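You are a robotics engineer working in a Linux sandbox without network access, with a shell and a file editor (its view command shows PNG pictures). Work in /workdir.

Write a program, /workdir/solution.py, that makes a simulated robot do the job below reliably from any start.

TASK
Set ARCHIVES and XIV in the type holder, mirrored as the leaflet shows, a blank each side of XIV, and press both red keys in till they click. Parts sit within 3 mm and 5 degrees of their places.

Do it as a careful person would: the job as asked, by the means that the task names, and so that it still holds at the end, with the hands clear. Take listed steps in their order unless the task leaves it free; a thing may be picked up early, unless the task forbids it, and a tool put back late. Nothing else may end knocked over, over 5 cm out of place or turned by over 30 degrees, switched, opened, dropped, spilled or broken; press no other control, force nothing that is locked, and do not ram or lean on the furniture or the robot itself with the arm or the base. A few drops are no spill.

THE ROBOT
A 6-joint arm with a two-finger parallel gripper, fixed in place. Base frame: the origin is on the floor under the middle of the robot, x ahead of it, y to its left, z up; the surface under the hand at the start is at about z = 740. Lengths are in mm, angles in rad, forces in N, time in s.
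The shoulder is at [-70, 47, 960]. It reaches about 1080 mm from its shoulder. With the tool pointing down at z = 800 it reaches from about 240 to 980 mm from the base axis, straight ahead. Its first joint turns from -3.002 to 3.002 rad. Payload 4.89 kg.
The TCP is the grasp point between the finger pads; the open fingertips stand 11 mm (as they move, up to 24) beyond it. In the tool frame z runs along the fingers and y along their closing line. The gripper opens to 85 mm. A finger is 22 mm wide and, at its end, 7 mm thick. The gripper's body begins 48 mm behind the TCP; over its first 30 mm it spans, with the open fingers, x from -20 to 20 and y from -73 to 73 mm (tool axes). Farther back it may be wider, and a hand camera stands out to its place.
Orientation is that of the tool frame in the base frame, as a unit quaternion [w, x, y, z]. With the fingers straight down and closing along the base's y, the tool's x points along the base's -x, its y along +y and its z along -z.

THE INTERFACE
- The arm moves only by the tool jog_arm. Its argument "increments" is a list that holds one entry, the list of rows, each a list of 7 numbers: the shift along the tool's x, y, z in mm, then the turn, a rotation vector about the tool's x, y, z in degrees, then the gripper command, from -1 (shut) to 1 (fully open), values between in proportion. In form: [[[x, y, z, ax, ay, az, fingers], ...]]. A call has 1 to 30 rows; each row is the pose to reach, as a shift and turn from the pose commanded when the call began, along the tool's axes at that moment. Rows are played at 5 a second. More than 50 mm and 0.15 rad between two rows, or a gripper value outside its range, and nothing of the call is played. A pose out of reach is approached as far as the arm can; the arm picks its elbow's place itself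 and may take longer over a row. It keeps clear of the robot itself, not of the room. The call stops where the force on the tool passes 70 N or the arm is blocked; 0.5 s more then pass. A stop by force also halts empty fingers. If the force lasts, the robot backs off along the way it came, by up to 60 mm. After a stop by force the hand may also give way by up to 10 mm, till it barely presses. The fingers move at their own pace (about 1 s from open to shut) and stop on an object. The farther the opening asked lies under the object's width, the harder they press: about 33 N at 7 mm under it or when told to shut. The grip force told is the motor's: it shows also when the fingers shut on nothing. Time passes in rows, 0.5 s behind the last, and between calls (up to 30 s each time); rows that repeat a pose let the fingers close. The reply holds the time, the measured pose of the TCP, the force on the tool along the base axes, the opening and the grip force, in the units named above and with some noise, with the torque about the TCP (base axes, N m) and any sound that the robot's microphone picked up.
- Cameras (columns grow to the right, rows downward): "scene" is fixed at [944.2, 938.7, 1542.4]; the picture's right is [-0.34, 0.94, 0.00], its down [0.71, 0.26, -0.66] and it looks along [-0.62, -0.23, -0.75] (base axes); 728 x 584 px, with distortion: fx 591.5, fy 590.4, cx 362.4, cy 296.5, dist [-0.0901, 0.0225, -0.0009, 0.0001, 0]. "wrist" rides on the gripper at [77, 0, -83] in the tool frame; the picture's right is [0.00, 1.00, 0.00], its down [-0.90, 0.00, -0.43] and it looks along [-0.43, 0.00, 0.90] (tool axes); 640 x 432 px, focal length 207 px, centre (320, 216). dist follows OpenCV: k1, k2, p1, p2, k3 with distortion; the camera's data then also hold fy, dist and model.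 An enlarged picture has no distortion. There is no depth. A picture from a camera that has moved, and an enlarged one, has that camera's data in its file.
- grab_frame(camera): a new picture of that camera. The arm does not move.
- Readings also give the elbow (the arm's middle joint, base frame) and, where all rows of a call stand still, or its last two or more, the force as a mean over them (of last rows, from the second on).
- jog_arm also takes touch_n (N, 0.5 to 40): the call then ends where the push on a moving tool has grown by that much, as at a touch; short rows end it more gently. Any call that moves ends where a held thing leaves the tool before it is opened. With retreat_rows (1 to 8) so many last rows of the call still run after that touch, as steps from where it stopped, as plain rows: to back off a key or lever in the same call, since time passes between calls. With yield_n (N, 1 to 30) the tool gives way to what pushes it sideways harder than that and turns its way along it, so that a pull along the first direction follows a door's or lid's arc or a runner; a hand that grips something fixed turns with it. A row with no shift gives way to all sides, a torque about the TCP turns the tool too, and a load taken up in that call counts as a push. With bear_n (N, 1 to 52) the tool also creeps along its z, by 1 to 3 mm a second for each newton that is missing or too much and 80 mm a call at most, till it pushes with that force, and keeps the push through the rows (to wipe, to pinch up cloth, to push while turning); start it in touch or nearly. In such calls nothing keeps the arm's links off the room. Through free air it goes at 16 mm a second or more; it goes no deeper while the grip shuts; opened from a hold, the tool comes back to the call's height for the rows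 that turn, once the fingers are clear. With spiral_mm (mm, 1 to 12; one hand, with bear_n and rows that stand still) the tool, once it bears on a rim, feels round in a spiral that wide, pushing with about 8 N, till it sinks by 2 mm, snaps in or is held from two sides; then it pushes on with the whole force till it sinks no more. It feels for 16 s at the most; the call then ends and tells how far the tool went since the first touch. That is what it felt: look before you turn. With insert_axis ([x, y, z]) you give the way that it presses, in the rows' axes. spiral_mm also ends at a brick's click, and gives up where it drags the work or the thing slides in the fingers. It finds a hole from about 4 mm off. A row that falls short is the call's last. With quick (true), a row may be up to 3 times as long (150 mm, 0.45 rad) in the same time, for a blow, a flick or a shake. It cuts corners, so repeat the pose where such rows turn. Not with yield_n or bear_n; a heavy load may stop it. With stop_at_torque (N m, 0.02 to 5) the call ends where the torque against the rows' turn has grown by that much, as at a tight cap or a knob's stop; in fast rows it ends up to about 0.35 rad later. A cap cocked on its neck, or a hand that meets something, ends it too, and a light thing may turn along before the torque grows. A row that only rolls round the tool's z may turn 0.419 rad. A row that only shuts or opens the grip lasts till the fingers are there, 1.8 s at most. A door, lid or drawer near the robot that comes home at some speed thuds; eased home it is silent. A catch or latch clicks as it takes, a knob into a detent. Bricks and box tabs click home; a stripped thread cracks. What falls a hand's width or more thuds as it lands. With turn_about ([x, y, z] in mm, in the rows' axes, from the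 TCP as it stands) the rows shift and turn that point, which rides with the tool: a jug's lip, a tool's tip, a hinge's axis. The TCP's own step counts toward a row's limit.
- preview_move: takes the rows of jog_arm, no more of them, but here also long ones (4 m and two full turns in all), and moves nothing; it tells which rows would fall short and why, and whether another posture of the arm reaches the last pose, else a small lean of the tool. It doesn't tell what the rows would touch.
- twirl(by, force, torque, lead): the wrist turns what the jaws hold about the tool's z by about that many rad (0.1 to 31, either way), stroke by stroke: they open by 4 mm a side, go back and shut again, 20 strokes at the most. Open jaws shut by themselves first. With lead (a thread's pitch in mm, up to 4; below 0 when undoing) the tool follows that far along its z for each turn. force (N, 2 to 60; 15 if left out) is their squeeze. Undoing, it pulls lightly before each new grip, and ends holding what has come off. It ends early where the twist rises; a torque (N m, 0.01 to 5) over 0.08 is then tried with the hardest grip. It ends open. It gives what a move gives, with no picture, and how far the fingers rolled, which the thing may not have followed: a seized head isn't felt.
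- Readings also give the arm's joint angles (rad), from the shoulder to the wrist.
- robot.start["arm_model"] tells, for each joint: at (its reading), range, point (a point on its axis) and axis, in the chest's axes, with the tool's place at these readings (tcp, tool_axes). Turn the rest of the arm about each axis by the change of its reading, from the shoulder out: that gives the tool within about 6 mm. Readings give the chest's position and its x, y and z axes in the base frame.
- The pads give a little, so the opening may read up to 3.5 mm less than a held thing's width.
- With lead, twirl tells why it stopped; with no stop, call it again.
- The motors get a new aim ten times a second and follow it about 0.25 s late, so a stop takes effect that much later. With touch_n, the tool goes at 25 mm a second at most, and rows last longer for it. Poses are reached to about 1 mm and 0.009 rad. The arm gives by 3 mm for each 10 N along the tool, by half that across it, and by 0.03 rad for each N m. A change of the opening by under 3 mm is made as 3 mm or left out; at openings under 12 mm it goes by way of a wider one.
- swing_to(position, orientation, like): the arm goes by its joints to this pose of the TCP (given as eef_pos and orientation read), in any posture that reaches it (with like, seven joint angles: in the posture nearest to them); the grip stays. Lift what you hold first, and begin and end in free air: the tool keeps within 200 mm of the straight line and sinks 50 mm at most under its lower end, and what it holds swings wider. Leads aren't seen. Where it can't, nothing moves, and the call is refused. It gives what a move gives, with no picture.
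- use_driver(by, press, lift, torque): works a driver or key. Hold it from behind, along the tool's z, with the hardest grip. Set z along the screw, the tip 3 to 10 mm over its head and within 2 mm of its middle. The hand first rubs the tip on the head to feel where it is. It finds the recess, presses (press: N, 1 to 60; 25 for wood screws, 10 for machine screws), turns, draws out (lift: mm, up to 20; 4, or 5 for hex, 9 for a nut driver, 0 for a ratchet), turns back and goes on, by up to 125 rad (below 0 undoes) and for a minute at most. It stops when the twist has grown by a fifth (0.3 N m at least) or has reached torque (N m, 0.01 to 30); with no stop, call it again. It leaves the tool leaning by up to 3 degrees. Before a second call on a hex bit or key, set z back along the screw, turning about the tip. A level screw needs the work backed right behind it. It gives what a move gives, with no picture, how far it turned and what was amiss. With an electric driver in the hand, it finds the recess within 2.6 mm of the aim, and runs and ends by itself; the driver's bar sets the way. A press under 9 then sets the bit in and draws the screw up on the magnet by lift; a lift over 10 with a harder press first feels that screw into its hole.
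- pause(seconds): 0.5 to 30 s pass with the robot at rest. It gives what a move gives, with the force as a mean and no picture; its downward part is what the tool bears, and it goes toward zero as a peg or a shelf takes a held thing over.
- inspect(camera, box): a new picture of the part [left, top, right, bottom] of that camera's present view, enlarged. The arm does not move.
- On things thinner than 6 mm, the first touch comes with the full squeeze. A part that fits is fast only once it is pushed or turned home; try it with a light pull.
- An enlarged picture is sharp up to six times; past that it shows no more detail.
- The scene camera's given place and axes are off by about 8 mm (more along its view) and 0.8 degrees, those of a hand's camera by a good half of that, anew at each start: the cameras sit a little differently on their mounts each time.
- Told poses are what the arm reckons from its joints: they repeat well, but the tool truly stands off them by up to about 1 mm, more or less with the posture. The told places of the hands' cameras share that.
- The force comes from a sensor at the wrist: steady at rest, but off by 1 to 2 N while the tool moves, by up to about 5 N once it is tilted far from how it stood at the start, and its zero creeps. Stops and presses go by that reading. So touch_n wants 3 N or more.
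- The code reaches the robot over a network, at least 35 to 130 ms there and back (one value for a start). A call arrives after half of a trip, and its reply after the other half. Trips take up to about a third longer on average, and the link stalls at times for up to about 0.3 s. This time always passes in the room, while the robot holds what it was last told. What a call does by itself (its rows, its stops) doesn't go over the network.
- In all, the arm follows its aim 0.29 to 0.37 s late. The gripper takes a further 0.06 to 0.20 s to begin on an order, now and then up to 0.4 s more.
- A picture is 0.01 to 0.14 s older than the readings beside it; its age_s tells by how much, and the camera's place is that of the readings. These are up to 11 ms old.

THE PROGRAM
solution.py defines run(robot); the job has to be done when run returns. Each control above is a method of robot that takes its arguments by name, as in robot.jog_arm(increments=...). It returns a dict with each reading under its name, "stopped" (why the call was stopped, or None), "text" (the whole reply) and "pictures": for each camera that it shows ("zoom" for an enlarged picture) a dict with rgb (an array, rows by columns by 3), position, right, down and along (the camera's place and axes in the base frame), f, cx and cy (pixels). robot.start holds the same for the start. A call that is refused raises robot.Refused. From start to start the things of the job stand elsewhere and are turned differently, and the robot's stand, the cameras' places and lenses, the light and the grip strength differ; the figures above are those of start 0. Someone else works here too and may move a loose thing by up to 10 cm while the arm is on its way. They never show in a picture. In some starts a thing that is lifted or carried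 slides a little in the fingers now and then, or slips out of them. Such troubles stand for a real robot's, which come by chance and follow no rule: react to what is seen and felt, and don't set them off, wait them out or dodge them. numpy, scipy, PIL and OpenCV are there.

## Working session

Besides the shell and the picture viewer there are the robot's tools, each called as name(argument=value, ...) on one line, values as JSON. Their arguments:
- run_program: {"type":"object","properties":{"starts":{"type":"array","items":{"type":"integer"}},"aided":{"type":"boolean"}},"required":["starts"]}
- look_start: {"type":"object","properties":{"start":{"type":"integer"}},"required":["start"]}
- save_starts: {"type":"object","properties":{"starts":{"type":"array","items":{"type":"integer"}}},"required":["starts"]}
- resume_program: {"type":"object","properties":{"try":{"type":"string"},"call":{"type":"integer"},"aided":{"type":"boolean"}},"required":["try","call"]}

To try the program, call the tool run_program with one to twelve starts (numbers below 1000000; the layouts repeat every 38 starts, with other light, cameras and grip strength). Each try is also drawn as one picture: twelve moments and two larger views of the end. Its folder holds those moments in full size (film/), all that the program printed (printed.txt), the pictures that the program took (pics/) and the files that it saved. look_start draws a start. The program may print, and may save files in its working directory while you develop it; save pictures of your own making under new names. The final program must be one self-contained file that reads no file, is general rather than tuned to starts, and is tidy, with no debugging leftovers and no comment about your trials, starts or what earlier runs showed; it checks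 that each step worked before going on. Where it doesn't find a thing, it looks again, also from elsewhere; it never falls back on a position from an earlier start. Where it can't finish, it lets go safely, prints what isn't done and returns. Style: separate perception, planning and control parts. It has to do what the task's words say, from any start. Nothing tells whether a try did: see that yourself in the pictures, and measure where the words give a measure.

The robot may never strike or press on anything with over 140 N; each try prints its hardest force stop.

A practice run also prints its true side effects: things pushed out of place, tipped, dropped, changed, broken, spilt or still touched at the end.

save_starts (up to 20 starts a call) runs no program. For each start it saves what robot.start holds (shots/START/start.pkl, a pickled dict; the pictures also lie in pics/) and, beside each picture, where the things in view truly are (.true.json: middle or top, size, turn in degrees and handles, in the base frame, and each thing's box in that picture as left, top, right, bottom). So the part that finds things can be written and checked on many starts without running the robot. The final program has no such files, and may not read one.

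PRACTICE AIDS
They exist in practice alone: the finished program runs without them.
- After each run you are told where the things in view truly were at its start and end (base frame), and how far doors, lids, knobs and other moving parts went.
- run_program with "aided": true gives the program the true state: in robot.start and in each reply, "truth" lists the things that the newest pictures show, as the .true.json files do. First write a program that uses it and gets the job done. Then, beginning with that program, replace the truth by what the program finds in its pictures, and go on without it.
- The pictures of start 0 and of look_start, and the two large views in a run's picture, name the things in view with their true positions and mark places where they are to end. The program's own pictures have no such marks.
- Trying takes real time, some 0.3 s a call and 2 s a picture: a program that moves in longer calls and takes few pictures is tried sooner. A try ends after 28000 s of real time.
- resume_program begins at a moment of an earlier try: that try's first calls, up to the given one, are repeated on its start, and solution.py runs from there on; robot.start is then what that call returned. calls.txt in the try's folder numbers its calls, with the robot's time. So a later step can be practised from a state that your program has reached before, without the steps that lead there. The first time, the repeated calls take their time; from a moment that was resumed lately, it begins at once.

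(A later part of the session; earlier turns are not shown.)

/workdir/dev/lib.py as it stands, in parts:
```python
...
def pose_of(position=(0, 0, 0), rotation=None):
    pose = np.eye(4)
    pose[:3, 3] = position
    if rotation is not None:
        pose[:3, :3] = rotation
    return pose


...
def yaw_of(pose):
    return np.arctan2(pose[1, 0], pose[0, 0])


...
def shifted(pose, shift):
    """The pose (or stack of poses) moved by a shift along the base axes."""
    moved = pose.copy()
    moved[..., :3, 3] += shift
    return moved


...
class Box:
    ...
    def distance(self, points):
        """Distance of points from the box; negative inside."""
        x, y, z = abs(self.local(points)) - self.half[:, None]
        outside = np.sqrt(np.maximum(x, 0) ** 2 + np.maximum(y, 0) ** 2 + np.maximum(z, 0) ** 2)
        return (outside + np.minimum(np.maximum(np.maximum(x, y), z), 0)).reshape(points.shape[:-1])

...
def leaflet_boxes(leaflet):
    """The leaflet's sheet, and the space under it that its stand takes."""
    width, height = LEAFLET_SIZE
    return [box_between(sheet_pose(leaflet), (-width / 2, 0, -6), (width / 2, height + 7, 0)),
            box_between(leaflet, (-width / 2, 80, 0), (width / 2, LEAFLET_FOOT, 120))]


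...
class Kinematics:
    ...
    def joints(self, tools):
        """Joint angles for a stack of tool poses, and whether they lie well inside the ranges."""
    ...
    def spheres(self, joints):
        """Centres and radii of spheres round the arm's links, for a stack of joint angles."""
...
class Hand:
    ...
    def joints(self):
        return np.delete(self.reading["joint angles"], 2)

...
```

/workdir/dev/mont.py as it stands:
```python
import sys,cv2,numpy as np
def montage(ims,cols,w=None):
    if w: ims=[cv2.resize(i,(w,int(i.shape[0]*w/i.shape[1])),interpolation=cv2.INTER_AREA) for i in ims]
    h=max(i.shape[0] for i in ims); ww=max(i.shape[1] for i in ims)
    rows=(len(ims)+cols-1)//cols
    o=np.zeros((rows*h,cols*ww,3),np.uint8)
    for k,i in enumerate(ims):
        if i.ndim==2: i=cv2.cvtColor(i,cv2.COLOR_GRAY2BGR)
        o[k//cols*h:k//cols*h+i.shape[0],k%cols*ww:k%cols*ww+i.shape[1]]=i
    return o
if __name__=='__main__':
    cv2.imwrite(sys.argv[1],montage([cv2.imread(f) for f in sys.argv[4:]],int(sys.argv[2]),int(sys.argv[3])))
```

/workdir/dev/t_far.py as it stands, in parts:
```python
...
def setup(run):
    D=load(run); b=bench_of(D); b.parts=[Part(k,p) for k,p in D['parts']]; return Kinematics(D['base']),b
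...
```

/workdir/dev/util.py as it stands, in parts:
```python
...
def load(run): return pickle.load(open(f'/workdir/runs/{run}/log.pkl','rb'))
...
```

```bash
cd /workdir/runs/027_start26; grep -n "^[a-z!A-Z]" trace.txt | cut -c1-200 | sed -n 38,75p; echo; awk 'NR>=330 && NR<=420' trace.txt | grep -v "find_again\|pic [0-9]" | cut -c1-200 | head -70
```

```text
246:recover()
247:find_holder_again()
252:scan([ 387.2  674.5 1110.4])
258:examine([248.7 669.1 760. ], (key))
264:examine([128.6 686.7 760. ], (key))
270:examine([158.7 643.6 760. ], (C,E,H,I,O,R))
276:examine([612.  648.9 760. ], (C,E,H,I,O,R))
282:examine([607.8 727.9 760. ], (C,H,I,O,R,S))
288:examine([226.1 737.7 760. ], (blank))
295:search([ 387.2  674.5 1110.4])
296:scan([433.7 770.  757.6], False)
305:scan([174.5 691.1 740. ], False)
316:examine([127.9 742.7 760. ], (blank))
323:scan([703.8 670.4 740. ], False)
332:advance((0,1))
339:scan([704.4 735.1 756.5])
374:advance((0,1))
375:approach(T[R@[704.6 734.5 756.5] yaw 179.8 up [0. 0. 1.] sh 1.00 ev 91 w23.7 lean 28>28 to [224. 830. 752.] final False sq True c8.0])
379:grip(T[R@[704.1 734.  756.5] yaw 179.7 up [0. 0. 1.] sh 1.00 ev 91 w23.7 lean 28>28 to [224. 830. 752.] final False sq True c8.0])
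387:put_down(T[R@[704.1 734.  756.5] yaw 179.7 up [0. 0. 1.] sh 1.00 ev 91 w23.7 lean 28>28 to [224. 830. 752.] final False sq True c8.0])
399:advance((0,1))
400:approach(T[R@[223.9 830.5 751.5] yaw 90.0 up [0. 0. 1.] sh 1.00 ev 91 w25.3 lean 0>0 to [493. 763. 759.] final True sq True c1.5])
405:grip(T[R@[224.  829.2 751.5] yaw 90.1 up [0. 0. 1.] sh 1.00 ev 91 w25.3 lean 0>0 to [493. 763. 759.] final True sq True c1.5])
413:insert(T[R@[224.  829.2 751.5] yaw 90.1 up [0. 0. 1.] sh 1.00 ev 91 w25.3 lean 0>0 to [493. 763. 759.] final True sq True c1.5], (0,1))
436:advance((0,2))
437:approach(T[C@[704.2 624.2 756.5] yaw 179.6 up [0. 0. 1.] sh 0.95 ev 71 w25.3 lean 0>0 to [474. 776. 760.] final True sq True c2.0])
441:grip(T[C@[705.  624.3 756.5] yaw 179.7 up [0. 0. 1.] sh 0.95 ev 71 w25.3 lean 0>0 to [474. 776. 760.] final True sq True c2.0])
449:insert(T[C@[705.  624.3 756.5] yaw 179.7 up [0. 0. 1.] sh 0.95 ev 71 w25.3 lean 0>0 to [474. 776. 760.] final True sq True c2.0], (0,2))
471:advance((0,3))
472:approach(T[H@[769.7 679.1 756.5] yaw 179.9 up [0. 0. 1.] sh 0.98 ev 107 w24.6 lean 28>28 to [224. 831. 752.] final False sq True c8.1])
477:grip(T[H@[769.1 679.1 756.5] yaw 179.8 up [0. 0. 1.] sh 0.98 ev 107 w24.6 lean 28>28 to [224. 831. 752.] final False sq True c8.1])
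485:put_down(T[H@[769.1 679.1 756.5] yaw 179.8 up [0. 0. 1.] sh 0.98 ev 107 w24.6 lean 28>28 to [224. 831. 752.] final False sq True c8.1])
497:advance((0,3))
498:approach(T[H@[224.8 831.8 751.5] yaw 90.0 up [0. 0. 1.] sh 0.98 ev 107 w25.3 lean 0>0 to [455. 787. 760.] final True sq True c1.3])
503:grip(T[H@[225.  830.5 751.5] yaw 90.2 up [0. 0. 1.] sh 0.98 ev 107 w25.3 lean 0>0 to [455. 787. 760.] final True sq True c1.3])
511:insert(T[H@[225.  830.5 751.5] yaw 90.2 up [0. 0. 1.] sh 0.98 ev 107 w25.3 lean 0>0 to [455. 787. 760.] final True sq True c1.3], (0,3))
534:advance((0,4))
535:approach(T[I@[704.4 679.3 756.5] yaw -0.1 up [0. 0. 1.] sh 1.00 ev 50 w12.1 lean -20>-20 to [224. 831. 752.] final False sq True c9.1])

   scan -> T key key V E S blank X V blank H R O C I I missing []
advance((0,1))
      #198 t=327 rows=19  pos=[387.0, 673.3, 1110.0] F=[1.0, -0.4, 0.0] gap=85.2  
      #200 t=330 rows=12  pos=[387.9, 675.7, 1109.6] F=[0.5, -0.8, 0.1] gap=85.2  
      #202 t=333 rows=11  pos=[387.8, 674.2, 1110.2] F=[0.5, -0.2, 0.4] gap=85.2  
scan([704.4 735.1 756.5])
      #204 t=339 rows=12  pos=[718.8, 662.1, 922.7] F=[-1.2, 0.2, -0.7] gap=85.2  
   scan -> T key key V E S blank X V blank H R O C I I missing []
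      #209 t=355 rows=13  pos=[495.2, 352.5, 1043.7] F=[-1.1, -0.3, -0.7] gap=25.6  
      #210 t=358 rows=10 {'touch_n': 4} pos=[495.4, 373.3, 1007.3] F=[-0.9, -0.4, -0.6] gap=25.6  
         err(tool) d=[ 0.   -0.02  0.4 ] r=[ 0.2  0.3 -0.2]
      #211 t=359 rows=1  pos=[495.4, 373.2, 1007.5] F=[-0.6, -1.1, 0.2] gap=2.8  
      #212 t=361 rows=3  pos=[495.7, 373.2, 1011.1] F=[-0.7, -0.6, -3.7] gap=2.8  
         err(tool) d=[-0.3  -0.2   0.35] r=[ 0.4 -0.1  0.2]
      #213 t=366 rows=22 {'touch_n': 12} pos=[391.8, 404.7, 1011.4] F=[-0.6, -0.1, -3.6] gap=2.8  
      #214 t=369 rows=13 {'touch_n': 12} pos=[335.3, 423.6, 1011.8] F=[-0.7, -0.5, -4.0] gap=2.8  
         err(tool) d=[0.12 0.43 0.08] r=[-0.  -0.1  0.3]
      #215 t=370 rows=4 {'touch_n': 5} pos=[335.2, 423.7, 1008.5] F=[-1.1, -0.6, -2.9] gap=2.8  
         err(tool) d=[ 0.1   0.44 -0.56] r=[-0.1 -0.1 -0.1]
      #216 t=372 rows=1  pos=[335.3, 423.6, 1008.1] F=[-0.7, -0.7, -0.8] gap=26.0  
      #217 t=373 rows=6  pos=[335.0, 402.6, 1044.7] F=[-1.2, -0.2, -0.9] gap=26.0  
         err(tool) d=[ 0.18  0.21 -0.2 ] r=[-0.  0. -0.]
      #218 t=377 rows=9  pos=[388.4, 674.3, 1109.7] F=[0.4, -0.8, 0.0] gap=26.0  
      #220 t=380 rows=12  pos=[387.1, 675.5, 1110.7] F=[0.3, -0.7, -0.3] gap=26.0  
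      #222 t=383 rows=11  pos=[387.2, 674.7, 1109.6] F=[0.6, -0.7, 0.4] gap=26.0  
advance((0,1))
approach(T[R@[704.6 734.5 756.5] yaw 179.8 up [0. 0. 1.] sh 1.00 ev 91 w23.7 lean 28>28 to [224. 830. 752.] final False sq True c8.0])
      #224 t=393 rows=13  pos=[703.6, 703.9, 814.0] F=[-1.2, -0.6, -0.2] gap=30.8  
grip(T[R@[704.1 734.  756.5] yaw 179.7 up [0. 0. 1.] sh 1.00 ev 91 w23.7 lean 28>28 to [224. 830. 752.] final False sq True c8.0])
      #226 t=394 rows=1  pos=[703.1, 708.6, 805.8] F=[-0.7, -0.4, -0.6] gap=30.8  
         err(tool) d=[ 0.73 -0.89 -0.53] r=[ 0.  -0.3 -0.1]
      #227 t=396 rows=8 {'touch_n': 4} pos=[704.5, 722.2, 778.2] F=[-0.9, -0.7, -0.5] gap=30.8  
         err(tool) d=[-0.21  0.43  0.23] r=[ 0.  -0.3 -0.1]
      #228 t=398 rows=1  pos=[704.6, 722.3, 778.5] F=[-0.8, -0.2, 0.2] gap=23.6  
      #229 t=399 rows=3  pos=[704.4, 722.0, 820.4] F=[-1.1, -0.5, -2.3] gap=23.6  
         err(tool) d=[-0.31 -0.2  -0.05] r=[-0.  -0.   0.2]
put_down(T[R@[704.1 734.  756.5] yaw 179.7 up [0. 0. 1.] sh 1.00 ev 91 w23.7 lean 28>28 to [224. 830. 752.] final False sq True c8.0])
      #230 t=404 rows=22  pos=[411.3, 819.0, 838.9] F=[0.2, 0.0, -1.2] gap=23.6  
      #231 t=408 rows=18  pos=[212.3, 830.5, 816.6] F=[-0.8, 0.0, -1.5] gap=23.6  
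   find_in_hand -> d=[ 0.59  0.23 -1.07] r=[-0.6  0.  -0.1] sh 1.00
      #233 t=410 rows=1  pos=[211.8, 829.3, 804.4] F=[-0.8, 0.3, -1.4] gap=23.6  
         err(tool) d=[-0.73  0.11 -0.05] r=[-0.1  0.5  0.2]
      #234 t=412 rows=9 {'touch_n': 4} pos=[212.7, 829.9, 773.6] F=[-1.1, 0.2, 0.0] gap=23.6  
         err(tool) d=[ 0.63 -0.48 -0.7 ] r=[ 0.3 -0.2 -0.2]
      #235 t=413 rows=1  pos=[212.7, 829.8, 772.4] F=[-0.9, 0.3, -0.4] gap=30.8  
      #236 t=414 rows=4  pos=[194.1, 829.4, 810.3] F=[-0.7, 0.2, -0.7] gap=31.2  
         err(tool) d=[ 0.77  0.18 -0.21] r=[ 0. -0. -0.]
advance((0,1))
approach(T[R@[223.9 830.5 751.5] yaw 90.0 up [0. 0. 1.] sh 1.00 ev 91 w25.3 lean 0>0 to [493. 763. 759.] final True sq True c1.5])
      #237 t=420 rows=22  pos=[212.1, 826.2, 828.9] F=[0.0, -0.2, -0.1] gap=31.2  
      #238 t=424 rows=17  pos=[223.4, 829.1, 818.0] F=[0.3, -0.7, 0.5] gap=30.8  
grip(T[R@[224.  829.2 751.5] yaw 90.1 up [0. 0. 1.] sh 1.00 ev 91 w25.3 lean 0>0 to [493. 763. 759.] final True sq True c1.5])
      #240 t=425 rows=1  pos=[224.3, 827.0, 806.2] F=[0.8, -0.8, 0.2] gap=30.8  
         err(tool) d=[-0.73  0.26 -0.12] r=[-0.2 -0.3 -0.3]
      #241 t=427 rows=8 {'touch_n': 4} pos=[223.9, 827.9, 776.0] F=[0.2, -0.5, 0.4] gap=30.8  
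         err(tool) d=[ 0.17 -0.14  0.08] r=[0.1 0.1 0.2]
      #242 t=428 rows=1  pos=[224.0, 827.9, 776.1] F=[0.5, -0.7, 0.4] gap=25.2  
      #243 t=430 rows=3  pos=[223.6, 828.1, 818.3] F=[0.6, -0.5, -1.4] gap=25.2  
         err(tool) d=[ 0.2 -0.4 -0.2] r=[-0.  0.  0.]
insert(T[R@[224.  829.2 751.5] yaw 90.1 up [0. 0. 1.] sh 1.00 ev 91 w25.3 lean 0>0 to [493. 763. 759.] final True sq True c1.5], (0,1))
      #244 t=435 rows=22  pos=[402.9, 797.2, 823.1] F=[0.2, -0.6, -1.4] gap=25.2  
      #245 t=438 rows=13  pos=[488.8, 765.6, 826.3] F=[0.3, -0.5, -1.2] gap=25.2  
   find_in_hand -> d=[-0.58  0.61 -0.12] r=[-0.1  0.2 -0.2] sh 0.96
   holder True d=[-0.3   1.2   0.88] r=[ 0.  0. -0.] sh 0.91
      #247 t=440 rows=8 {'touch_n': 5} pos=[489.8, 766.3, 800.3] F=[0.5, -0.7, -0.6] gap=25.2  
         err(tool) d=[ 0.13 -0.52  0.41] r=[-0.1 -0.2  0.2]
```

```bash
cd /workdir/dev; cat src/e_arm.py; cat t_far.py
```

```text
# =================================================================================================
# Planning: the bench, the arm and the room between them
# =================================================================================================

MARGIN, AMPLE_ROOM = 3.0, 15.0


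class Trouble(Exception):
    """A step did not work out."""


@dataclass
class Bench:
    """What is known to stand on the table, and the transfers that have gone wrong."""
    holder: np.ndarray = None
    leaflet: np.ndarray = None
    trays: list = field(default_factory=list)
    clutter: list = field(default_factory=list)
    parts: list = field(default_factory=list)
    seated: dict = field(default_factory=dict)
    failures: list = field(default_factory=list)

    def loose(self):
        return [part for part in self.parts if part not in self.seated.values()]

    def loose_for(self, slot):
        return [part for part in self.loose() if part.kind == kind_at(slot)]

    def move_holder(self, pose):
        for part in self.parts:
            if self.over_holder(part.position):
                part.pose = pose @ inverse(self.holder) @ part.pose
        self.holder = pose

    def missing(self):
        """The kinds of the job's parts that are not known to be anywhere."""
        return list((WANTED - Counter(part.kind for part in self.parts)).elements())

    def place_of(self, slot):
        return self.holder @ place_in_line(*slot)

    def in_place(self, part, slot):
        distance, angle = misfit(part.kind, part.pose, self.place_of(slot))
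        return part.kind == kind_at(slot) and distance < 2.7 and angle < np.radians(4)

    def unseat(self, slot):
        """A line is set from its closed end, so a slot takes all later ones with it."""
        for index in range(slot[1], len(LINES[slot[0]])):
            self.seated.pop((slot[0], index), None)

    def over_holder(self, point, margin=0):
        return in_rectangle(apply(inverse(self.holder), point), *HOLDER_SIZE[:2] / 2 + margin)

    def floor_at(self, point):
        """The height at which a loose part rests here."""
        if self.over_holder(point):
            return TABLE_Z + HOLDER_SIZE[2]
        for tray in self.trays:
            if in_rectangle(apply(inverse(tray), point), *TRAY_SIZE[:2] / 2):
                return TABLE_Z + TRAY_FLOOR
        return TABLE_Z

    def floors_at(self, point):
        """All heights at which a fallen part may rest here; on the holder there are several."""
        floor = self.floor_at(point)
        if not self.over_holder(point):
            return [floor]
        return [floor, floor - CHANNEL_DEPTH, floor - CHANNEL_DEPTH + SIZE["A"][2]]

    def supports_on_holder(self, x):
        """Points on which a fallen part may rest, on the third of the holder round x."""
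        cells = (grid(39, 54, 3) + (x, 0, 0)).reshape(-1, 3)
        in_channel = abs(abs(cells[:, 1]) - CHANNEL_Y[0]) < CHANNEL_WIDTH / 4
        return apply(self.holder, np.vstack([cells, cells[in_channel] - CHANNEL_DEPTH * UP]))

    def tall_boxes(self):
        return self.clutter + ([] if self.leaflet is None else leaflet_boxes(self.leaflet))

    def part_boxes(self, without=None):
        return [part.box() for part in self.parts if part is not without]

    def blockers(self, without=None):
        """What may hide a part from the camera."""
        return self.tall_boxes() + self.part_boxes(without) + holder_boxes(self.holder)[1:]

    def obstacles(self, without=None):
        boxes = [box.grown(MARGIN) for box in self.tall_boxes()] + self.part_boxes(without)
        return boxes + holder_boxes(self.holder) + sum(map(tray_boxes, self.trays), [])


def clearance(centres, radii, boxes, floor=TABLE_Z, enough=AMPLE_ROOM):
    """The least room, up to `enough`, that each row of spheres has from the floor and the boxes."""
    least = np.minimum((centres[..., 2] - radii - floor).min(axis=-1), enough)
    low = centres.min(axis=0) - (radii + enough)[:, None]
    high = centres.max(axis=0) + (radii + enough)[:, None]
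    for box in boxes:
        extent = abs(box.pose[:3, :3]) @ box.half
        near = ((box.pose[:3, 3] + extent > low) & (box.pose[:3, 3] - extent < high)).all(axis=1)
        if near.any():
            least = np.minimum(least, (box.distance(centres[:, near]) - radii[near]).min(axis=-1))
    return least


@lru_cache(256)
def finger_spheres(narrow, wide):
    """Spheres (x, y, z, radius) in the tool frame round fingers that move between two gaps."""
    tip, edge, outer = fingertip_z(narrow), PAD_WIDTH / 2, wide / 2 + PAD_THICKNESS
    outline = ([(x, tip) for x in np.linspace(-edge, edge, 5)]
               + [(x, tip - back) for x in (-edge, edge) for back in (4, 8, 12, 16, 21)])
    one = [(x, y, z, 1.0) for x, z in outline for y in np.linspace(narrow / 2, outer, 3)]
    for x in (-1, 1):
        one += [(5 * x, outer, tip - 22, 8), (5 * x, outer + 3, tip - 34, 11),
                (8 * x, outer + 10, tip - 50, 16)]
    return np.concatenate([one, np.multiply(one, (1, -1, 1, 1))])


# The gripper's links and body, its plug and the camera on its bracket.
HAND_SPHERES = np.array([(0, 42, -50, 25), (0, -42, -50, 25), (0, 48, -68, 28), (0, -48, -68, 28),
                         (0, 0, -68, 26), (0, 0, -105, 43), (0, 0, -145, 45), (-48, 0, -110, 26),
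                         (55, 0, -112, 20), (84, 0, -97, 30)], float)


def placed(poses, spheres):
    """Centres and radii of spheres that ride with each of some poses."""
    turned = spheres[..., :3] @ poses[:, :3, :3].swapaxes(1, 2)
    return turned + poses[:, None, :3, 3], spheres[..., 3]


class Kinematics:
    """The arm with its elbow up. Joints: base, shoulder, elbow, wrist pitch, yaw and roll."""
    UPPER_ARM, FOREARM, SIDESTEP, WRIST, HAND = 425.0, 392.0, 134.0, 100.0, 242.0
    LOW = np.array([-2.9, -1.5, 0.35, -1.0, 0.45, -2.93])
    HIGH = np.array([2.9, 1.85, 2.6, 4.6, 2.7, 2.93])

    def __init__(self, base):
        self.base = np.array(base, float)

    @staticmethod
    def _plane(turn):
        """The level axes along and across the plane in which the arm bends."""
        cos, sin = np.cos(turn), np.sin(turn)
        return np.stack([cos, sin, 0 * cos], axis=-1), np.stack([-sin, cos, 0 * cos], axis=-1)

    def joints(self, tools):
        """Joint angles for a stack of tool poses, and whether they lie well inside the ranges."""
        x, z = tools[:, :3, 0], tools[:, :3, 2]
        centre = tools[:, :3, 3] - self.HAND * z - self.base
        radius = np.maximum(np.hypot(centre[:, 0], centre[:, 1]), self.SIDESTEP)
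        turn = np.arctan2(centre[:, 1], centre[:, 0]) - np.arcsin(self.SIDESTEP / radius)
        out, side = self._plane(turn)
        link = unit(np.cross(z, side))
        wrist = centre - self.WRIST * link
        far, high = dot(wrist, out), wrist[:, 2]
        cos = np.clip((far ** 2 + high ** 2 - self.UPPER_ARM ** 2 - self.FOREARM ** 2)
                      / (2 * self.UPPER_ARM * self.FOREARM), -1, 1)
        elbow = np.arccos(cos)
        shoulder = np.arctan2(far, high) - np.arctan2(self.FOREARM * np.sin(elbow),
                                                      self.UPPER_ARM + self.FOREARM * cos)
        joints = np.stack([turn, shoulder, elbow,
                           shoulder + elbow + np.arctan2(link[:, 2], dot(link, out)),
                           np.arccos(np.clip(dot(z, side), -1, 1)),
                           np.arctan2(-dot(x, np.cross(z, link)), -dot(x, link))], axis=-1)
        return joints, ((joints > self.LOW) & (joints < self.HIGH)).all(axis=-1)

    def _chain(self, joints):
        out, side = self._plane(joints[:, 0])
        _, shoulder, bend, pitch, yaw, roll = joints.T[..., None]
        elbow = self.base + self.UPPER_ARM * (np.sin(shoulder) * out + np.cos(shoulder) * UP)
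        slope = shoulder + bend
        wrist = elbow + self.FOREARM * (np.sin(slope) * out + np.cos(slope) * UP)
        link = np.cos(pitch - slope) * out + np.sin(pitch - slope) * UP
        z = np.cos(yaw) * side + np.sin(yaw) * np.cross(side, link)
        x = -np.cos(roll) * link - np.sin(roll) * np.cross(z, link)
        return side, elbow, wrist, wrist + self.SIDESTEP * side + self.WRIST * link, link, x, z

    def tools(self, joints):
        """Tool poses for a stack of joint angles."""
        *_, centre, _, x, z = self._chain(joints)
        tools = np.tile(np.eye(4), (len(joints), 1, 1))
        tools[:, :3] = np.stack([x, np.cross(z, x), z, centre + self.HAND * z], axis=-1)
        return tools

    def spheres(self, joints):
        """Centres and radii of spheres round the arm's links, for a stack of joint angles."""
        side, elbow, wrist, centre, link, _, z = self._chain(joints)
        along = unit(wrist - elbow)
        keel = wrist + 36 * np.cross(side, along)
        links = [((self.base + elbow) / 2 + 138 * side, elbow + 138 * side, 50, 8),
                 (elbow + 138 * side, elbow + 138 * side, 86, 1),
                 (elbow + 7 * side, elbow + 90 * side, 72, 3),
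                 (elbow + 7 * side, wrist + 7 * side, 39, 20),
                 (keel - 76 * along - 24 * side, keel + 24 * along - 24 * side, 21, 6),
                 (keel - 76 * along + 14 * side, keel + 24 * along + 14 * side, 21, 6),
                 (wrist - 25 * side, wrist + 100 * side, 42, 6),
                 (wrist + self.SIDESTEP * side, centre, 58, 4),
                 (centre, centre + 80 * z, 41, 4)]
        centres = [start + share * (end - start) for start, end, _, count in links
                   for share in np.linspace(0, 1, count)]
        return np.stack(centres, axis=1), np.repeat(*np.array([row[2:] for row in links]).T)

    def room(self, joints, boxes):
        """The clearance of the arm and the hand's body."""
        return np.minimum(clearance(*self.spheres(joints), boxes),
                          clearance(*placed(self.tools(joints), HAND_SPHERES), boxes))


# =================================================================================================
# Planning: ways and looks
# =================================================================================================

ROW_SHIFT, ROW_TURN = 42.0, 0.13
CRUISE_FLOOR = TABLE_Z + 44.0


def plan_way(arm, start, tool, boxes, riders):
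    """Tool poses, a row apart, from some joint angles to a pose; `riders` are spheres on the tool.

    The joints move evenly, in an arc as high as is needed, and the hand rolls early or late.
    """
    end = arm.joints(tool[None])[0][0]
    share = np.linspace(0, 1, 81)
    arc = np.sin(np.pi * share) ** 0.6
    best_room, best = -np.inf, None
    for lift, roll in itertools.product((0, .03, .06, .1, .16, .24, .35), (1, 0.4, 2.5)):
        joints = start + np.outer(share, end - start) + np.outer(arc, [0, -lift, 0, -lift, 0, 0])
        joints[:, 5] = start[5] + (end[5] - start[5]) * (1 - (1 - share) ** (1 / roll) if roll < 1
                                                         else share ** roll)
        room = np.minimum(arm.room(joints, boxes),
                          clearance(*placed(arm.tools(joints), riders), boxes, CRUISE_FLOOR))
        spare = (room - np.minimum(np.interp(share, (0, 1), room[[0, -1]]) - 2, 5)).min()
        if spare > best_room:
            best_room, best = spare, joints
        if spare >= 0:
            break
    if best_room < -4:
        raise Trouble("there is no free way for the arm")
    tools = arm.tools(best)
    turns = Rotation.from_matrix(tools[:-1, :3, :3].swapaxes(1, 2) @ tools[1:, :3, :3]).magnitude()
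    shifts = np.linalg.norm(np.diff(tools[:, :3, 3], axis=0), axis=1)
    rows = np.r_[0, np.cumsum(np.maximum(shifts / ROW_SHIFT, turns / ROW_TURN) + 1e-6)]
    marks = np.linspace(0, rows[-1], int(np.ceil(rows[-1])) + 1)[1:]
    return arm.tools(np.column_stack([np.interp(marks, rows, joint) for joint in best.T]))


def tilted(azimuth, tilt):
    """The rotation that tips the vertical towards a compass direction."""
    return rotation_by(tilt * np.array([-np.sin(azimuth), np.cos(azimuth), 0]))


def plan_look(arm, start, bench, target, distance, slant=np.eye(3), heading=None):
    """The tool pose from which the hand's camera best sees a point, clear of the fingers.

    The camera is wanted along the z axis of `slant`, and on the side `heading` of the hand.
    """
    past_fingers = rotation_by([np.pi, 0, 0]) @ rotation_by([0, np.radians(8), 0])
    leans = [(0, 0)] + list(itertools.product(np.radians(np.arange(0, 360, 45)),
                                              np.radians([10, 20, 30, 42])))
    tools, costs = [], []
    for (azimuth, tilt), yaw in itertools.product(leans, np.radians(np.arange(0, 360, 30))):
        sight = slant @ tilted(azimuth, tilt)
        rotation = sight @ rotation_by(yaw * UP) @ past_fingers
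        tools.append(pose_of(target + distance * sight[:, 2] - rotation @ CAMERA_PLACE, rotation))
        costs.append(8 * tilt + (0 if heading is None else -4 * np.cos(yaw - heading)))
    tools = np.array(tools)
    joints, usable = arm.joints(tools)
    boxes = bench.obstacles()
    usable &= arm.room(joints, boxes) > 8
    usable &= clearance(*placed(tools, finger_spheres(FULL_GAP, FULL_GAP)), boxes, CRUISE_FLOOR) > 4
    for box in bench.tall_boxes():
        usable &= ~box.hides(target, apply_each(tools, CAMERA_PLACE))
    if not usable.any():
        raise Trouble("the camera cannot be brought there")
    costs = np.where(usable, costs + 0.5 * abs(joints - start).max(axis=1), np.inf)
    return tools[costs.argmin()]


def apply_each(poses, point):
    return poses[:, :3, :3] @ point + poses[:, :3, 3]
from util import *
def setup(run):
    D=load(run); b=bench_of(D); b.parts=[Part(k,p) for k,p in D['parts']]; return Kinematics(D['base']),b
if __name__=='__main__':
  for run,kinds in (('024_start26','RH'),('024_start42','I')):
    arm,b=setup(run); print(run,'leaflet',b.leaflet[:3,3],np.degrees(yaw_of(b.leaflet)),'trays',[(t[:2,3],np.degrees(yaw_of(t))) for t in b.trays],[ (c.pose[:3,3],c.half) for c in b.clutter])
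    print([(p.kind,p.position.round()) for p in b.parts])
    for what in kinds:
      q=max([p for p in b.parts if p.kind==what],key=lambda p:p.position[0]); print(what,q.position,q.pose[:3,:3].round(2).tolist())
      rows=[]
      for yaw,ln,sk in itertools.product(range(0,360,6),range(-70,81,5),range(-45,46,5)):
        R=rotation_by(np.radians(yaw)*UP)@POINTING_DOWN@rotation_by([0,-np.radians(ln),0])@rotation_by([np.radians(sk),0,0])
        rows.append((pose_of(q.position-R[:,2]*17+2*UP,R),yaw,ln,sk,np.degrees(np.arccos(min(1,abs(q.pose[:3,:3].T@R[:,1]).max())))))
      T=np.array([r[0] for r in rows]); I=np.array([r[1:] for r in rows]); j,ok=arm.joints(T)
      ok2=(j[:,2]>0.06)&(j[:,4]>.2)&(j[:,4]<2.9)&(j[:,3]>-1.1)&(j[:,3]<4.7)
      for name,o in (('std',ok),('wide',ok2)):
        a=np.full(len(T),-99.);h=a.copy(); a[o]=arm.room(j[o],leaflet_boxes(b.leaflet)); h[o]=arm.room(j[o],b.clutter)
        for sk in (0,5,10,15,20,30,45):
          for lim in (3,15,28,46):
            m=o&(abs(I[:,2])==sk)&(I[:,3]<lim)
            if m.any():
                i=np.flatnonzero(m)[np.minimum(a,h)[m].argmax()]; print('  ',name,'skew',sk,'lim',lim,I[i],j[i],'leaflet/table %.0f hamper %.0f'%(a[i],h[i]))
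```

```bash
cd /workdir/dev; cat util.py; cat > t_lean.py <<'E'
from util import *
from t_far import setup
for run in ('027_start26',):
    D=load(run); arm,b=setup(run)
    print('leaflet end',b.leaflet[:3,3],np.degrees(yaw_of(b.leaflet)),'base',arm.base)
    for e in D['log']:
        if e['n']==47:
            r=e['read']; print(r['eef_pos'],r['orientation'],r['joint angles'],r['elbow'])
            T=pose_of(r['eef_pos'],Rotation.from_quat(np.roll(r['orientation'],-1)).as_matrix())
    for pos in (T[:3,3],(774.8,603.4,775.7)):
        T2=T.copy(); T2[:3,3]=pos
        j,ok=arm.joints(T2[None]); print(j,ok)
        c,rad=arm.spheres(j); c=c[0]
        for L in (b.leaflet, shifted(b.leaflet,np.array([494.6,528.4,740])-b.leaflet[:3,3])):
            for bx in leaflet_boxes(L):
                d=bx.distance(c)-rad; i=d.argmin(); print(' leaflet',L[:3,3],i,c[i],rad[i],d[i].round(1), 'first12',d[:12].round())
        print(' table',(c[:,2]-rad-740).round()[:12])
        for bx in b.clutter: d=bx.distance(c)-rad; print(' clutter',bx.pose[:3,3],d.min())
E
python3 t_lean.py; grep -n "leaflet\|Leaflet" ../runs/024_start26/trace.txt | head; ls ../runs/024_start26 ../runs/026_start26 2>/dev/null
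```

```text
import sys,pickle,json,os,time; sys.path.insert(0,'/workdir/dev')
from lib import *
from mont import montage
np.set_printoptions(suppress=True,precision=2,linewidth=180)
TOLD=pose_of(CAMERA_PLACE, rotation_by([0, -CAMERA_PITCH, 0]) @ rotation_by(np.pi / 2 * UP))
def load(run): return pickle.load(open(f'/workdir/runs/{run}/log.pkl','rb'))
def wview(e,mount=TOLD):
    p=dict(e['pic'])
    if np.asarray(p['rgb']).ndim<3: p['rgb']=cv2.imdecode(p['rgb'],1)
    v=View(p); v.rgb=p['rgb']
    if e.get('cam')=='scene': return v
    v.tool=pose_of(e['read']['eef_pos'],(v.camera@inverse(TOLD))[:3,:3]); v.camera=v.tool@mount; v.hand=hand_boxes(v.tool,e['read']['finger_gap']); return v
def bench_of(D):
    H,Lf,Tr,Hm=D['bench']; return Bench(H,Lf,Tr,[Box(*b) for b in Hm])
def truth(s): return json.load(open(f'/workdir/shots/{s%38}/pics/000_scene.true.json'))['things']
def draw(v,pts,col=(0,255,0),im=None,k=1):
    im=cv2.resize(np.ascontiguousarray(v.rgb[...,::-1]),None,fx=k,fy=k,interpolation=cv2.INTER_CUBIC) if im is None else im
    for p in (v.project(pts)+.5)*k-.5:
        if abs(p).max()<1e4: cv2.circle(im,tuple(np.round(p).astype(int).tolist()),0 if k==1 else 1,col,-1)
    return im
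def wire(box,n=40):
    c=box.corners(); return np.concatenate([np.linspace(c[i],c[j],n) for i in range(8) for j in range(i) if bin(i^j).count('1')==1])
leaflet end [494.6  528.89 740.  ] 179.82439686122433 base [ 60.    0.1 959.9]
[782.5, 586.0, 814.1] [-0.203, 0.639, 0.734, 0.106] [0.419, 1.269, 0.0, 0.452, 1.744, 1.108, 1.857] [427.9, 171.0, 1087.1]
[[0.42 1.27 0.45 1.74 1.11 1.86]] [ True]
 leaflet [494.6  528.89 740.  ] 48 [ 754.47  390.98 1028.46] 42 15.5 first12 [139. 118. 100.  86.  78.  72.  68.  65.  29. 144. 110.  77.]
 leaflet [494.6  528.89 740.  ] 50 [ 730.5   444.89 1028.46] 58 112.5 first12 [159. 151. 148. 149. 154. 161. 168. 177. 141. 188. 172. 160.]
 leaflet [494.6 528.4 740. ] 48 [ 754.47  390.98 1028.46] 42 15.7 first12 [139. 117.  99.  86.  78.  72.  68.  65.  29. 143. 109.  77.]
 leaflet [494.6 528.4 740. ] 50 [ 730.5   444.89 1028.46] 58 112.5 first12 [159. 151. 148. 149. 154. 161. 168. 177. 141. 188. 172. 160.]
 table [233. 242. 251. 260. 269. 278. 287. 297. 261. 275. 275. 275.]
 clutter [956.51 643.8  785.  ] 99.54789118707166
 clutter [973.01 643.39 850.  ] 92.31427604465458
[[0.44 1.32 0.44 1.8  1.11 1.88]] [ True]
 leaflet [494.6  528.89 740.  ] 48 [748.82 406.98 989.  ] 42 6.7 first12 [136. 112.  92.  76.  65.  56.  49.  44.   8. 127.  91.  57.]
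 leaflet [494.6  528.89 740.  ] 50 [723.71 460.37 989.  ] 58 73.0 first12 [150. 140. 133. 132. 136. 141. 148. 155. 119. 164. 148. 137.]
 leaflet [494.6 528.4 740. ] 48 [748.82 406.98 989.  ] 42 6.9 first12 [135. 112.  92.  75.  65.  56.  49.  43.   7. 126.  91.  57.]
 leaflet [494.6 528.4 740. ] 50 [723.71 460.37 989.  ] 58 73.1 first12 [150. 139. 133. 132. 136. 141. 148. 155. 119. 164. 148. 137.]
 table [222. 230. 237. 245. 252. 260. 267. 275. 239. 253. 253. 253.]
 clutter [956.51 643.8  785.  ] 69.79212968098706
 clutter [973.01 643.39 850.  ] 71.54431854470796
22:   find_bench -> mount d=[-1.01 -1.73  2.09] r=[-0.3  0.2  0.5] holder [433.7 770.3 758.1] -30.7 leaflet [494.4 528.5 740. ] trays ([173.9 680.7 740. ],[703.7 670.8 740. ]) clutter 2
../runs/024_start26:
calls.txt
film
film.png
log.pkl
pics
printed.txt
solution.py
trace.txt
```

```bash
cd /workdir/dev; cat t_all_bench.py t_plan.py t_slide.py; ls ../runs | tr '\n' ' '; grep -h "^END" ../runs/*/trace.txt | grep -v "leant \[\]" | head -20; nproc
```

```text
from util import *
from t_plan import true_parts
B=pickle.load(open('bench.pkl','rb')); out={}
for s in [*range(11),*range(12,19),*range(20,25)]:
    S=pickle.load(open(f'/workdir/shots/{s}/start.pkl','rb')); Ht,P=true_parts(s)
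    base=np.add(S["chest position"],S["arm_model"]["point"][0])
    v=View(S['pictures']['scene']); H=find_holder([v],Ht[:3,3],150)
    H=fit_pose(holder_edges(),H,[v],FLAT,(6,4,3))[0]; v.camera=shifted(v.camera,(Ht-H)[:3,3])
    Lf=find_leaflet([v],Ht[:3,3],450)
    Tr=find_trays([v],Ht[:3,3],520,holder_boxes(Ht)+([] if Lf is None else leaflet_boxes(Lf))); Hm=[(b.pose,b.half) for b in find_hampers([v],Ht[:3,3],760,[])]
    note=''
    if s in B:
        note='' if Lf is None else 'wrist-scene %s'%((B[s][1]-Lf)[:2,3]); _,Lf,Tr,Hm=B[s]
    d=Ht[:2,3]-base[:2]; rs=[np.hypot(*(p.position-base)[:2]) for p in P]
    print(s,'base',base.round(),'holder r %.0f rel yaw %.0f'%(np.hypot(*d),(np.degrees(yaw_of(Ht)-np.arctan2(d[1],d[0]))+180)%360-180),'parts r %.0f..%.0f'%(min(rs),max(rs)),'leaflet',None if Lf is None else (apply(inverse(Lf),Ht[:3,3])[:2].round(),apply(inverse(Lf),base)[:2].round()),len(Tr),len(Hm),note)
    out[s]=(Ht,Lf,Tr,Hm,base)
pickle.dump(out,open('bench_all.pkl','wb'))
from util import *
B=pickle.load(open('bench_all.pkl','rb')); arm=Kinematics([60,0,960])
def true_parts(s):
    P=[]
    for t in truth(s):
        n=t['name']
        if 'holder' in n: H=level_pose((*t['centre'][:2],758),np.radians(t['yaw'])); continue
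        kind=n.split()[1].upper() if 'letter' in n else 'blank' if 'blank' in n else 'key' if 'key' in n else None
        if kind is None: continue
        R=rotation_by(np.radians(t['yaw'])*UP)@(rotation_by([0,-np.pi/2,0]) if t['tilt']>45 else np.eye(3))
        P.append(Part(kind,resting_pose(kind,R,t['centre'],t['foot_top_z'][0])))
    return H,P
def lean(T): return round(np.degrees(np.arctan2(T[2,0],-T[2,2])))
if __name__=='__main__':
  for s in map(int,sys.argv[1:]):
    H,P=true_parts(s); _,Lf,Tr,Hm,_=B[s]
    if s not in (1,4,12,16,18,22,23,24):
        t=max(Tr,key=lambda t:abs(apply(inverse(Lf),t[:3,3])[0]-100)); t=min(Tr,key=lambda t:apply(inverse(Lf),t[:3,3])[0]); F=t if t[:3,0]@Lf[:3,0]<0 else t@level_pose((0,0,0),np.pi)
        Hm=[(b.pose,b.half) for b in (box_between(F,(168,-115,0),(340,115,90)),box_between(F,(200,-100,90),(340,100,130)))]
    bench=Bench(H,Lf@pose_of((2.8,-1.5,0)),Tr,[Box(*b) for b in Hm],P); loose=list(P); out=[]; t0=time.time()
    for line,i in [(0,i) for i in range(8)]+[(1,i) for i in range(5)]+[(0,8),(1,5)]:
        kind=LINES[line][i]; place=H@place_in_line(line,i); txt=kind
        for _ in range(4):
            plans=[p for q in loose if q.kind==kind and (p:=plan_transfer(arm,bench,q,place))]
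            if not plans: txt+=' FAIL'; q=[q for q in loose if q.kind==kind][0]; q.pose=place; loose.remove(q); break
            p=min(plans,key=lambda p:p.cost); room=lambda T: arm.room(arm.joints(T[None])[0],bench.tall_boxes())[0]; r=min(room(p.part.pose@p.grasp),room(p.target@p.grasp)); txt+=' (%s%d>%d%s)'%('' if p.square else 'SKEW ',lean(p.part.pose@p.grasp),lean(p.target@p.grasp),' r%.0f'%r if r<12 else '')
            p.part.pose=p.target
            if p.final and abs(p.target[2,2])<.9999: txt+='T'
            if p.final: p.part.pose=place; loose.remove(p.part); break
        out.append(txt if txt.count('(')>1 else txt.replace(' (0>0)',''))
    print(s,'%.0fs'%(time.time()-t0),'; '.join(out))
from t_far import *
import lib
def lean(T): return round(np.degrees(np.arctan2(T[2,0],-T[2,2])))
def play(arm,b):
    home=b.leaflet; out=[]
    for slot in TYPE_SLOTS+KEY_SLOTS:
        txt=kind_at(slot)
        for _ in range(6):
            p=plan_step(arm,b,slot)
            if p is None:
                t0=time.time(); s=plan_leaflet_place(arm,b,home,slot)
                if s is None: txt+=' FAIL'; break
                pin=plan_pinch(arm,b,s); T=b.leaflet@pin; b.leaflet=s
                print('slide',s[:3,3]-home[:3,3],'tool',T[:3,3],'z',T[:3,2],'%.0fs'%(time.time()-t0)); continue
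            room=lambda T: arm.room(arm.joints(T[None])[0],b.tall_boxes())[0]; r=(room(p.part.pose@p.grasp),room(p.target@p.grasp))
            txt+=' (%s%s%d>%d r%.0f,%.0f c%.0f)'%(p.part.kind if p.part.kind!=kind_at(slot) else '','' if p.square else 'SKEW ',lean(p.part.pose@p.grasp),lean(p.target@p.grasp),*r,p.cost)
            p.part.pose=p.target
            if p.final: p.part.pose=b.place_of(slot); b.seated[slot]=p.part; break
        out.append(txt)
    print('; '.join(out))
if __name__=='__main__':
    for run in ('024_start26','024_start42'):
        print(run); play(*setup(run))
002_start1 003_start0 005_start0 006_start0 007_start0 008_start0 009_start0 010_start1 010_start12 010_start16 010_start18 010_start22 010_start23 010_start24 010_start4 011_start1 011_start12 011_start18 011_start4 012_start1 013_start39 013_start4 014_start22 014_start4 015_start22 015_start4 016_start22 016_start4 017_start0 017_start22 018_start2 018_start3 018_start5 018_start6 018_start7 018_start8 019_start10 019_start12 019_start13 019_start9 020_start0 020_start14 020_start15 020_start16 020_start17 020_start18 021_start1 021_start15 021_start20 021_start21 021_start23 021_start24 022_start24 022_start42 022_start47 022_start48 022_start50 022_start51 023_start25 023_start26 023_start27 023_start28 023_start29 023_start30 024_start26 024_start42 025_start26 026_start31 026_start33 026_start34 026_start36 026_start37 027_start26 027_start4 END CPU 182 calls 590 pics 201 t 1041.8 leant [49, 50]
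2
```

```bash
cd /workdir/dev; cat src/c_scene.py; grep -n "pic [0-9]" ../runs/027_start26/trace.txt | sed -n 1,60p | tr '\n' ' '
```

```text
# =================================================================================================
# Perception: holder, trays, leaflet and clutter
# =================================================================================================

def rotated_search(layers, patterns, half, step, yaws):
    """Best response over the yaws at each cell of some maps, and the yaw that gives it.

    `patterns` gives, for points in the sought thing's frame, one filter for each layer.
    """
    cells = grid(half, half, step)
    responses = np.array([
        sum(cv2.filter2D(np.float32(layer), -1, np.float32(kernel), borderType=cv2.BORDER_REPLICATE)
            for layer, kernel in zip(layers, patterns(cells @ rotation_by(yaw * UP))))
        for yaw in yaws])
    return responses.max(axis=0), yaws[responses.argmax(axis=0)]


def contrast_filter(plus, minus):
    return plus / max(plus.sum(), 1) - minus / max(minus.sum(), 1)


def top_view(views, centre, half, step, blockers=()):
    """Level cells round a point, their warmth (1 on wood) and tint, and whether they are seen."""
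    cells = grid(half, half, step) + centre
    total = np.zeros((3, *cells.shape[:2]), np.float32)
    for view in views:
        blur = max(0.4 * step * view.pixels_per_mm(np.asarray(centre)), 0.3)
        warmth, tint = (view.sample(cv2.GaussianBlur(layer, (0, 0), blur), cells)
                        for layer in (view.warmth, view.tint))
        shown = view.shows(cells, blockers)
        if shown.any():
            wood = np.percentile(warmth[shown], 60)
            total += np.array([warmth / wood, tint, np.ones_like(tint)]) * shown
    return cells, *(total[:2] / np.maximum(total[2], 1)), total[2] > 0


def holder_patterns(points):
    x, y = HOLDER_SIZE[:2] / 2
    in_line = abs(abs(points[..., 1]) - CHANNEL_Y[0])
    channels = (in_line < CHANNEL_WIDTH / 2 + 3) & (abs(points[..., 0]) < CHANNEL_LENGTH / 2 + 3)
    frame = in_rectangle(points, x - 1, y - 1) & ~channels
    around = in_rectangle(points, x + 16, y + 16) & ~in_rectangle(points, x + 2, y + 2)
    seats = (in_line < 12) & (abs(points[..., 0] + (CHANNEL_LENGTH - SEAT_LENGTH) / 2) < 9)
    near_seats = (in_line < 24) & (abs(points[..., 0]) < x) & ~seats
    return contrast_filter(around, frame), 0.7 * contrast_filter(seats, near_seats)


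def find_holder(views, centre, half, blockers=()):
    """The pose of the steel frame with two red seats in the square round a point, or None."""
    step, top = 3.0, (*centre[:2], TABLE_Z + HOLDER_SIZE[2])
    cells, warmth, tint, shown = top_view(views, top, half, step, blockers)
    layers = np.where(shown, np.clip(warmth, 0, 1), 0.6), np.clip(-tint / 0.5, 0, 1)
    response, yaw = rotated_search(layers, holder_patterns, 140, step,
                                   np.radians(np.arange(0, 360, 4)))
    best = np.unravel_index(response.argmax(), response.shape)
    return level_pose(cells[best], yaw[best]) if response[best] > 0.6 else None


def tray_patterns(points):
    x, y = TRAY_SIZE[:2] / 2 - TRAY_RIM
    inside = in_rectangle(points, x - 2, y - 2) & ~in_rectangle(points, x - 22, y - 22)
    around = in_rectangle(points, x + 18, y + 18) & ~in_rectangle(points, x + 2, y + 2)
    return [contrast_filter(around, inside)]


def find_trays(views, centre, half, blockers):
    """Poses of the two felt-lined trays in the square round a point, as far as they are seen."""
    step, floor = 4.0, (*centre[:2], TABLE_Z + TRAY_FLOOR)
    cells, warmth, _, shown = top_view(views, floor, half, step, blockers)
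    layer = np.where(shown, np.clip(warmth, 0.3, 0.9), 0.75)
    response, yaw = rotated_search([layer], tray_patterns, 170, step,
                                   np.radians(np.arange(0, 180, 3)))
    trays = []
    while response.max() > 0.15 and len(trays) < 2:
        best = np.unravel_index(response.argmax(), response.shape)
        tray = level_pose(cells[best] - TRAY_FLOOR * UP, yaw[best])
        trays.append(fit_pose(tray_edges(), tray, views, FLAT, (8, 6, 4), blockers)[0])
        response[np.linalg.norm(cells - cells[best], axis=-1) < TRAY_SIZE[1]] = 0
    return trays


def leaflet_pattern(step):
    """Points on the leaflet's sheet, in the frame of its lower edge, and their grey levels."""
    width, height = (int(side) for side in LEAFLET_SIZE)
    sheet = np.ones((height, width), np.float32)
    for left, top, right, bottom, grey in LEAFLET_PRINT:
        sheet[top:bottom, left:right] = grey
    sheet = cv2.GaussianBlur(np.log(sheet), (0, 0), step / 3)
    rows, columns = np.mgrid[step // 2 + 2:height - 2:step, step // 2 + 2:width - 2:step]
    points = np.stack([columns - width / 2 - 3, height + 6 - rows, 0 * rows], axis=-1)
    return apply(sheet_pose(np.eye(4)), points.reshape(-1, 3)), sheet[rows, columns].ravel()


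def correlation(values, pattern, weights):
    """Weighted correlation of each row of values with a pattern."""
    total = np.maximum(weights.sum(axis=-1, keepdims=True), 1e-6)
    values, pattern = (array - (array * weights).sum(axis=-1, keepdims=True) / total
                       for array in (values, pattern))
    power = (weights * values ** 2).sum(axis=-1) * (weights * pattern ** 2).sum(axis=-1)
    return (weights * values * pattern).sum(axis=-1) / np.sqrt(power + 1e-6)


def print_maps(view, blur):
    """The view's brightness, evened out against glare, and which pixels the hand leaves free."""
    free = np.float32(view.shows(view.eye + 500 * view.rays()))
    total, weight = (cv2.GaussianBlur(layer, (0, 0), 14) for layer in (view.light * free, free))
    evened = view.light - total / (weight + 1e-3)
    return cv2.GaussianBlur(np.tanh(evened / 0.2), (0, 0), blur), free


def find_leaflet(views, centre, half):
    """The leaflet's pose in the square round a point, found by its print, or None."""

    def agreement(places, yaw, points, grey, maps):
        turn, score, seen = rotation_by(yaw * UP), 0, 0
        for view, layers in zip(views, maps):
            pixels = view.project(places[:, None] + points @ turn.T)
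            light, free = (sample_pixels(layer, pixels) for layer in layers)
            facing = unit(view.eye - places) @ turn @ sheet_pose(np.eye(4))[:3, 2] > 0.1
            score += correlation(light, grey, free) * free.mean(axis=1) * facing
            seen += free.mean(axis=1)
        return score / np.maximum(seen, 0.4 * len(views))

    def refined(starts, step):
        def loss(values):
            place = np.array([(*values[:2], TABLE_Z)])
            return -agreement(place, values[2] / 200, *pattern, maps)[0]

        pattern, maps = leaflet_pattern(step), [print_maps(view, step / 6) for view in views]
        simplex = np.vstack([np.zeros(3), step * np.eye(3)])
        results = [optimize.minimize(loss, start, method="Nelder-Mead", options=dict(
            initial_simplex=start + simplex, xatol=0.3, fatol=0.01)) for start in starts]
        return min(results, key=lambda result: result.fun)

    places = (grid(half, half, 18) + (*centre[:2], TABLE_Z)).reshape(-1, 3)
    coarse = *leaflet_pattern(28), [print_maps(view, 5) for view in views]
    candidates = []
    for yaw in np.radians(np.arange(0, 360, 7.5)):
        score = agreement(places, yaw, *coarse)
        candidates.append((score.max(), *places[score.argmax(), :2], 200 * yaw))
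    best = refined([refined(np.array(sorted(candidates)[-6:])[:, 1:], 16).x], 6)
    return level_pose((*best.x[:2], TABLE_Z), best.x[2] / 200) if -best.fun > 0.4 else None


def find_hampers(views, centre, half, blockers):
    """Boxes round hampers of yellow cloth. The near rim cuts the cloth off in a straight line."""
    step, (depth, width, height) = 4.0, HAMPER_SIZE
    cells, _, tint, _ = top_view(views, (*centre[:2], TABLE_Z + height), half, step, blockers)
    yellow = cv2.morphologyEx(np.uint8(tint > 0.6), cv2.MORPH_CLOSE, np.ones((7, 7), np.uint8))
    yellow = cv2.morphologyEx(yellow, cv2.MORPH_OPEN, np.ones((3, 3), np.uint8))
    boxes = []
    for outline in cv2.findContours(yellow, cv2.RETR_EXTERNAL, cv2.CHAIN_APPROX_SIMPLE)[0]:
        if cv2.contourArea(outline) * step ** 2 < 0.2 * depth * width:
            continue
        columns, rows = cv2.approxPolyDP(cv2.convexHull(outline), 1.5, True)[:, 0].T
        corners = cells[rows, columns]
        inward = np.cross(UP, np.roll(corners, -1, 0) - corners)
        rim = dot(inward, unit(corners - views[0].eye)).argmax()
        frame = level_pose(corners[rim], np.arctan2(inward[rim, 1], inward[rim, 0]))
        x, y, _ = apply(inverse(frame), corners).T
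        slack = max(width - np.ptp(y), 10)
        boxes += [box_between(frame, (x.min() - 8, y.min() - slack, -height),
                              (x.min() + depth, y.max() + slack, 0)),
                  box_between(frame, (x.min() + 25, y.min(), 0),
                              (x.min() + depth, y.max(), CLOTH_BULGE))]
    return boxes
2:      #1 pic 0 6:      #4 pic 1 8:      #6 pic 2 10:      #8 pic 3 12:      #10 pic 4 14:      #12 pic 5 16:      #14 pic 6 18:      #16 pic 7 20:      #18 pic 8 25:      #20 pic 9 26:      #21 pic 10 27:      #22 pic 11 28:      #23 pic 12 31:      #25 pic 13 33:      #27 pic 14 37:      #29 pic 15 39:      #31 pic 16 43:      #33 pic 17 45:      #35 pic 18 49:      #37 pic 19 51:      #39 pic 20 56:      #41 pic 21 57:      #42 pic 22 58:      #43 pic 23 59:      #44 pic 24 66:      #47 pic 25 91:      #61 pic 26 92:      #62 pic 27 93:      #63 pic 28 94:      #64 pic 29 105:      #66 pic 30 117:      #72 pic 31 122:      #74 pic 32 134:      #80 pic 33 139:      #82 pic 34 141:      #84 pic 35 143:      #86 pic 36 150:      #89 pic 37 151:      #90 pic 38 155:      #92 pic 39 156:      #93 pic 40 157:      #94 pic 41 158:      #95 pic 42 161:      #97 pic 43 163:      #99 pic 44 167:      #101 pic 45 169:      #103 pic 46 173:      #105 pic 47 175:      #107 pic 48 181:      #110 pic 49 183:      #112 pic 50 187:      #114 pic 51 189:      #116 pic 52 193:      #118 pic 53 195:      #120 pic 54 201:      #122 pic 55 202:      #123 pic 56 203:      #124 pic 57 204:      #125 pic 58 210:      #127 pic 59 
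```

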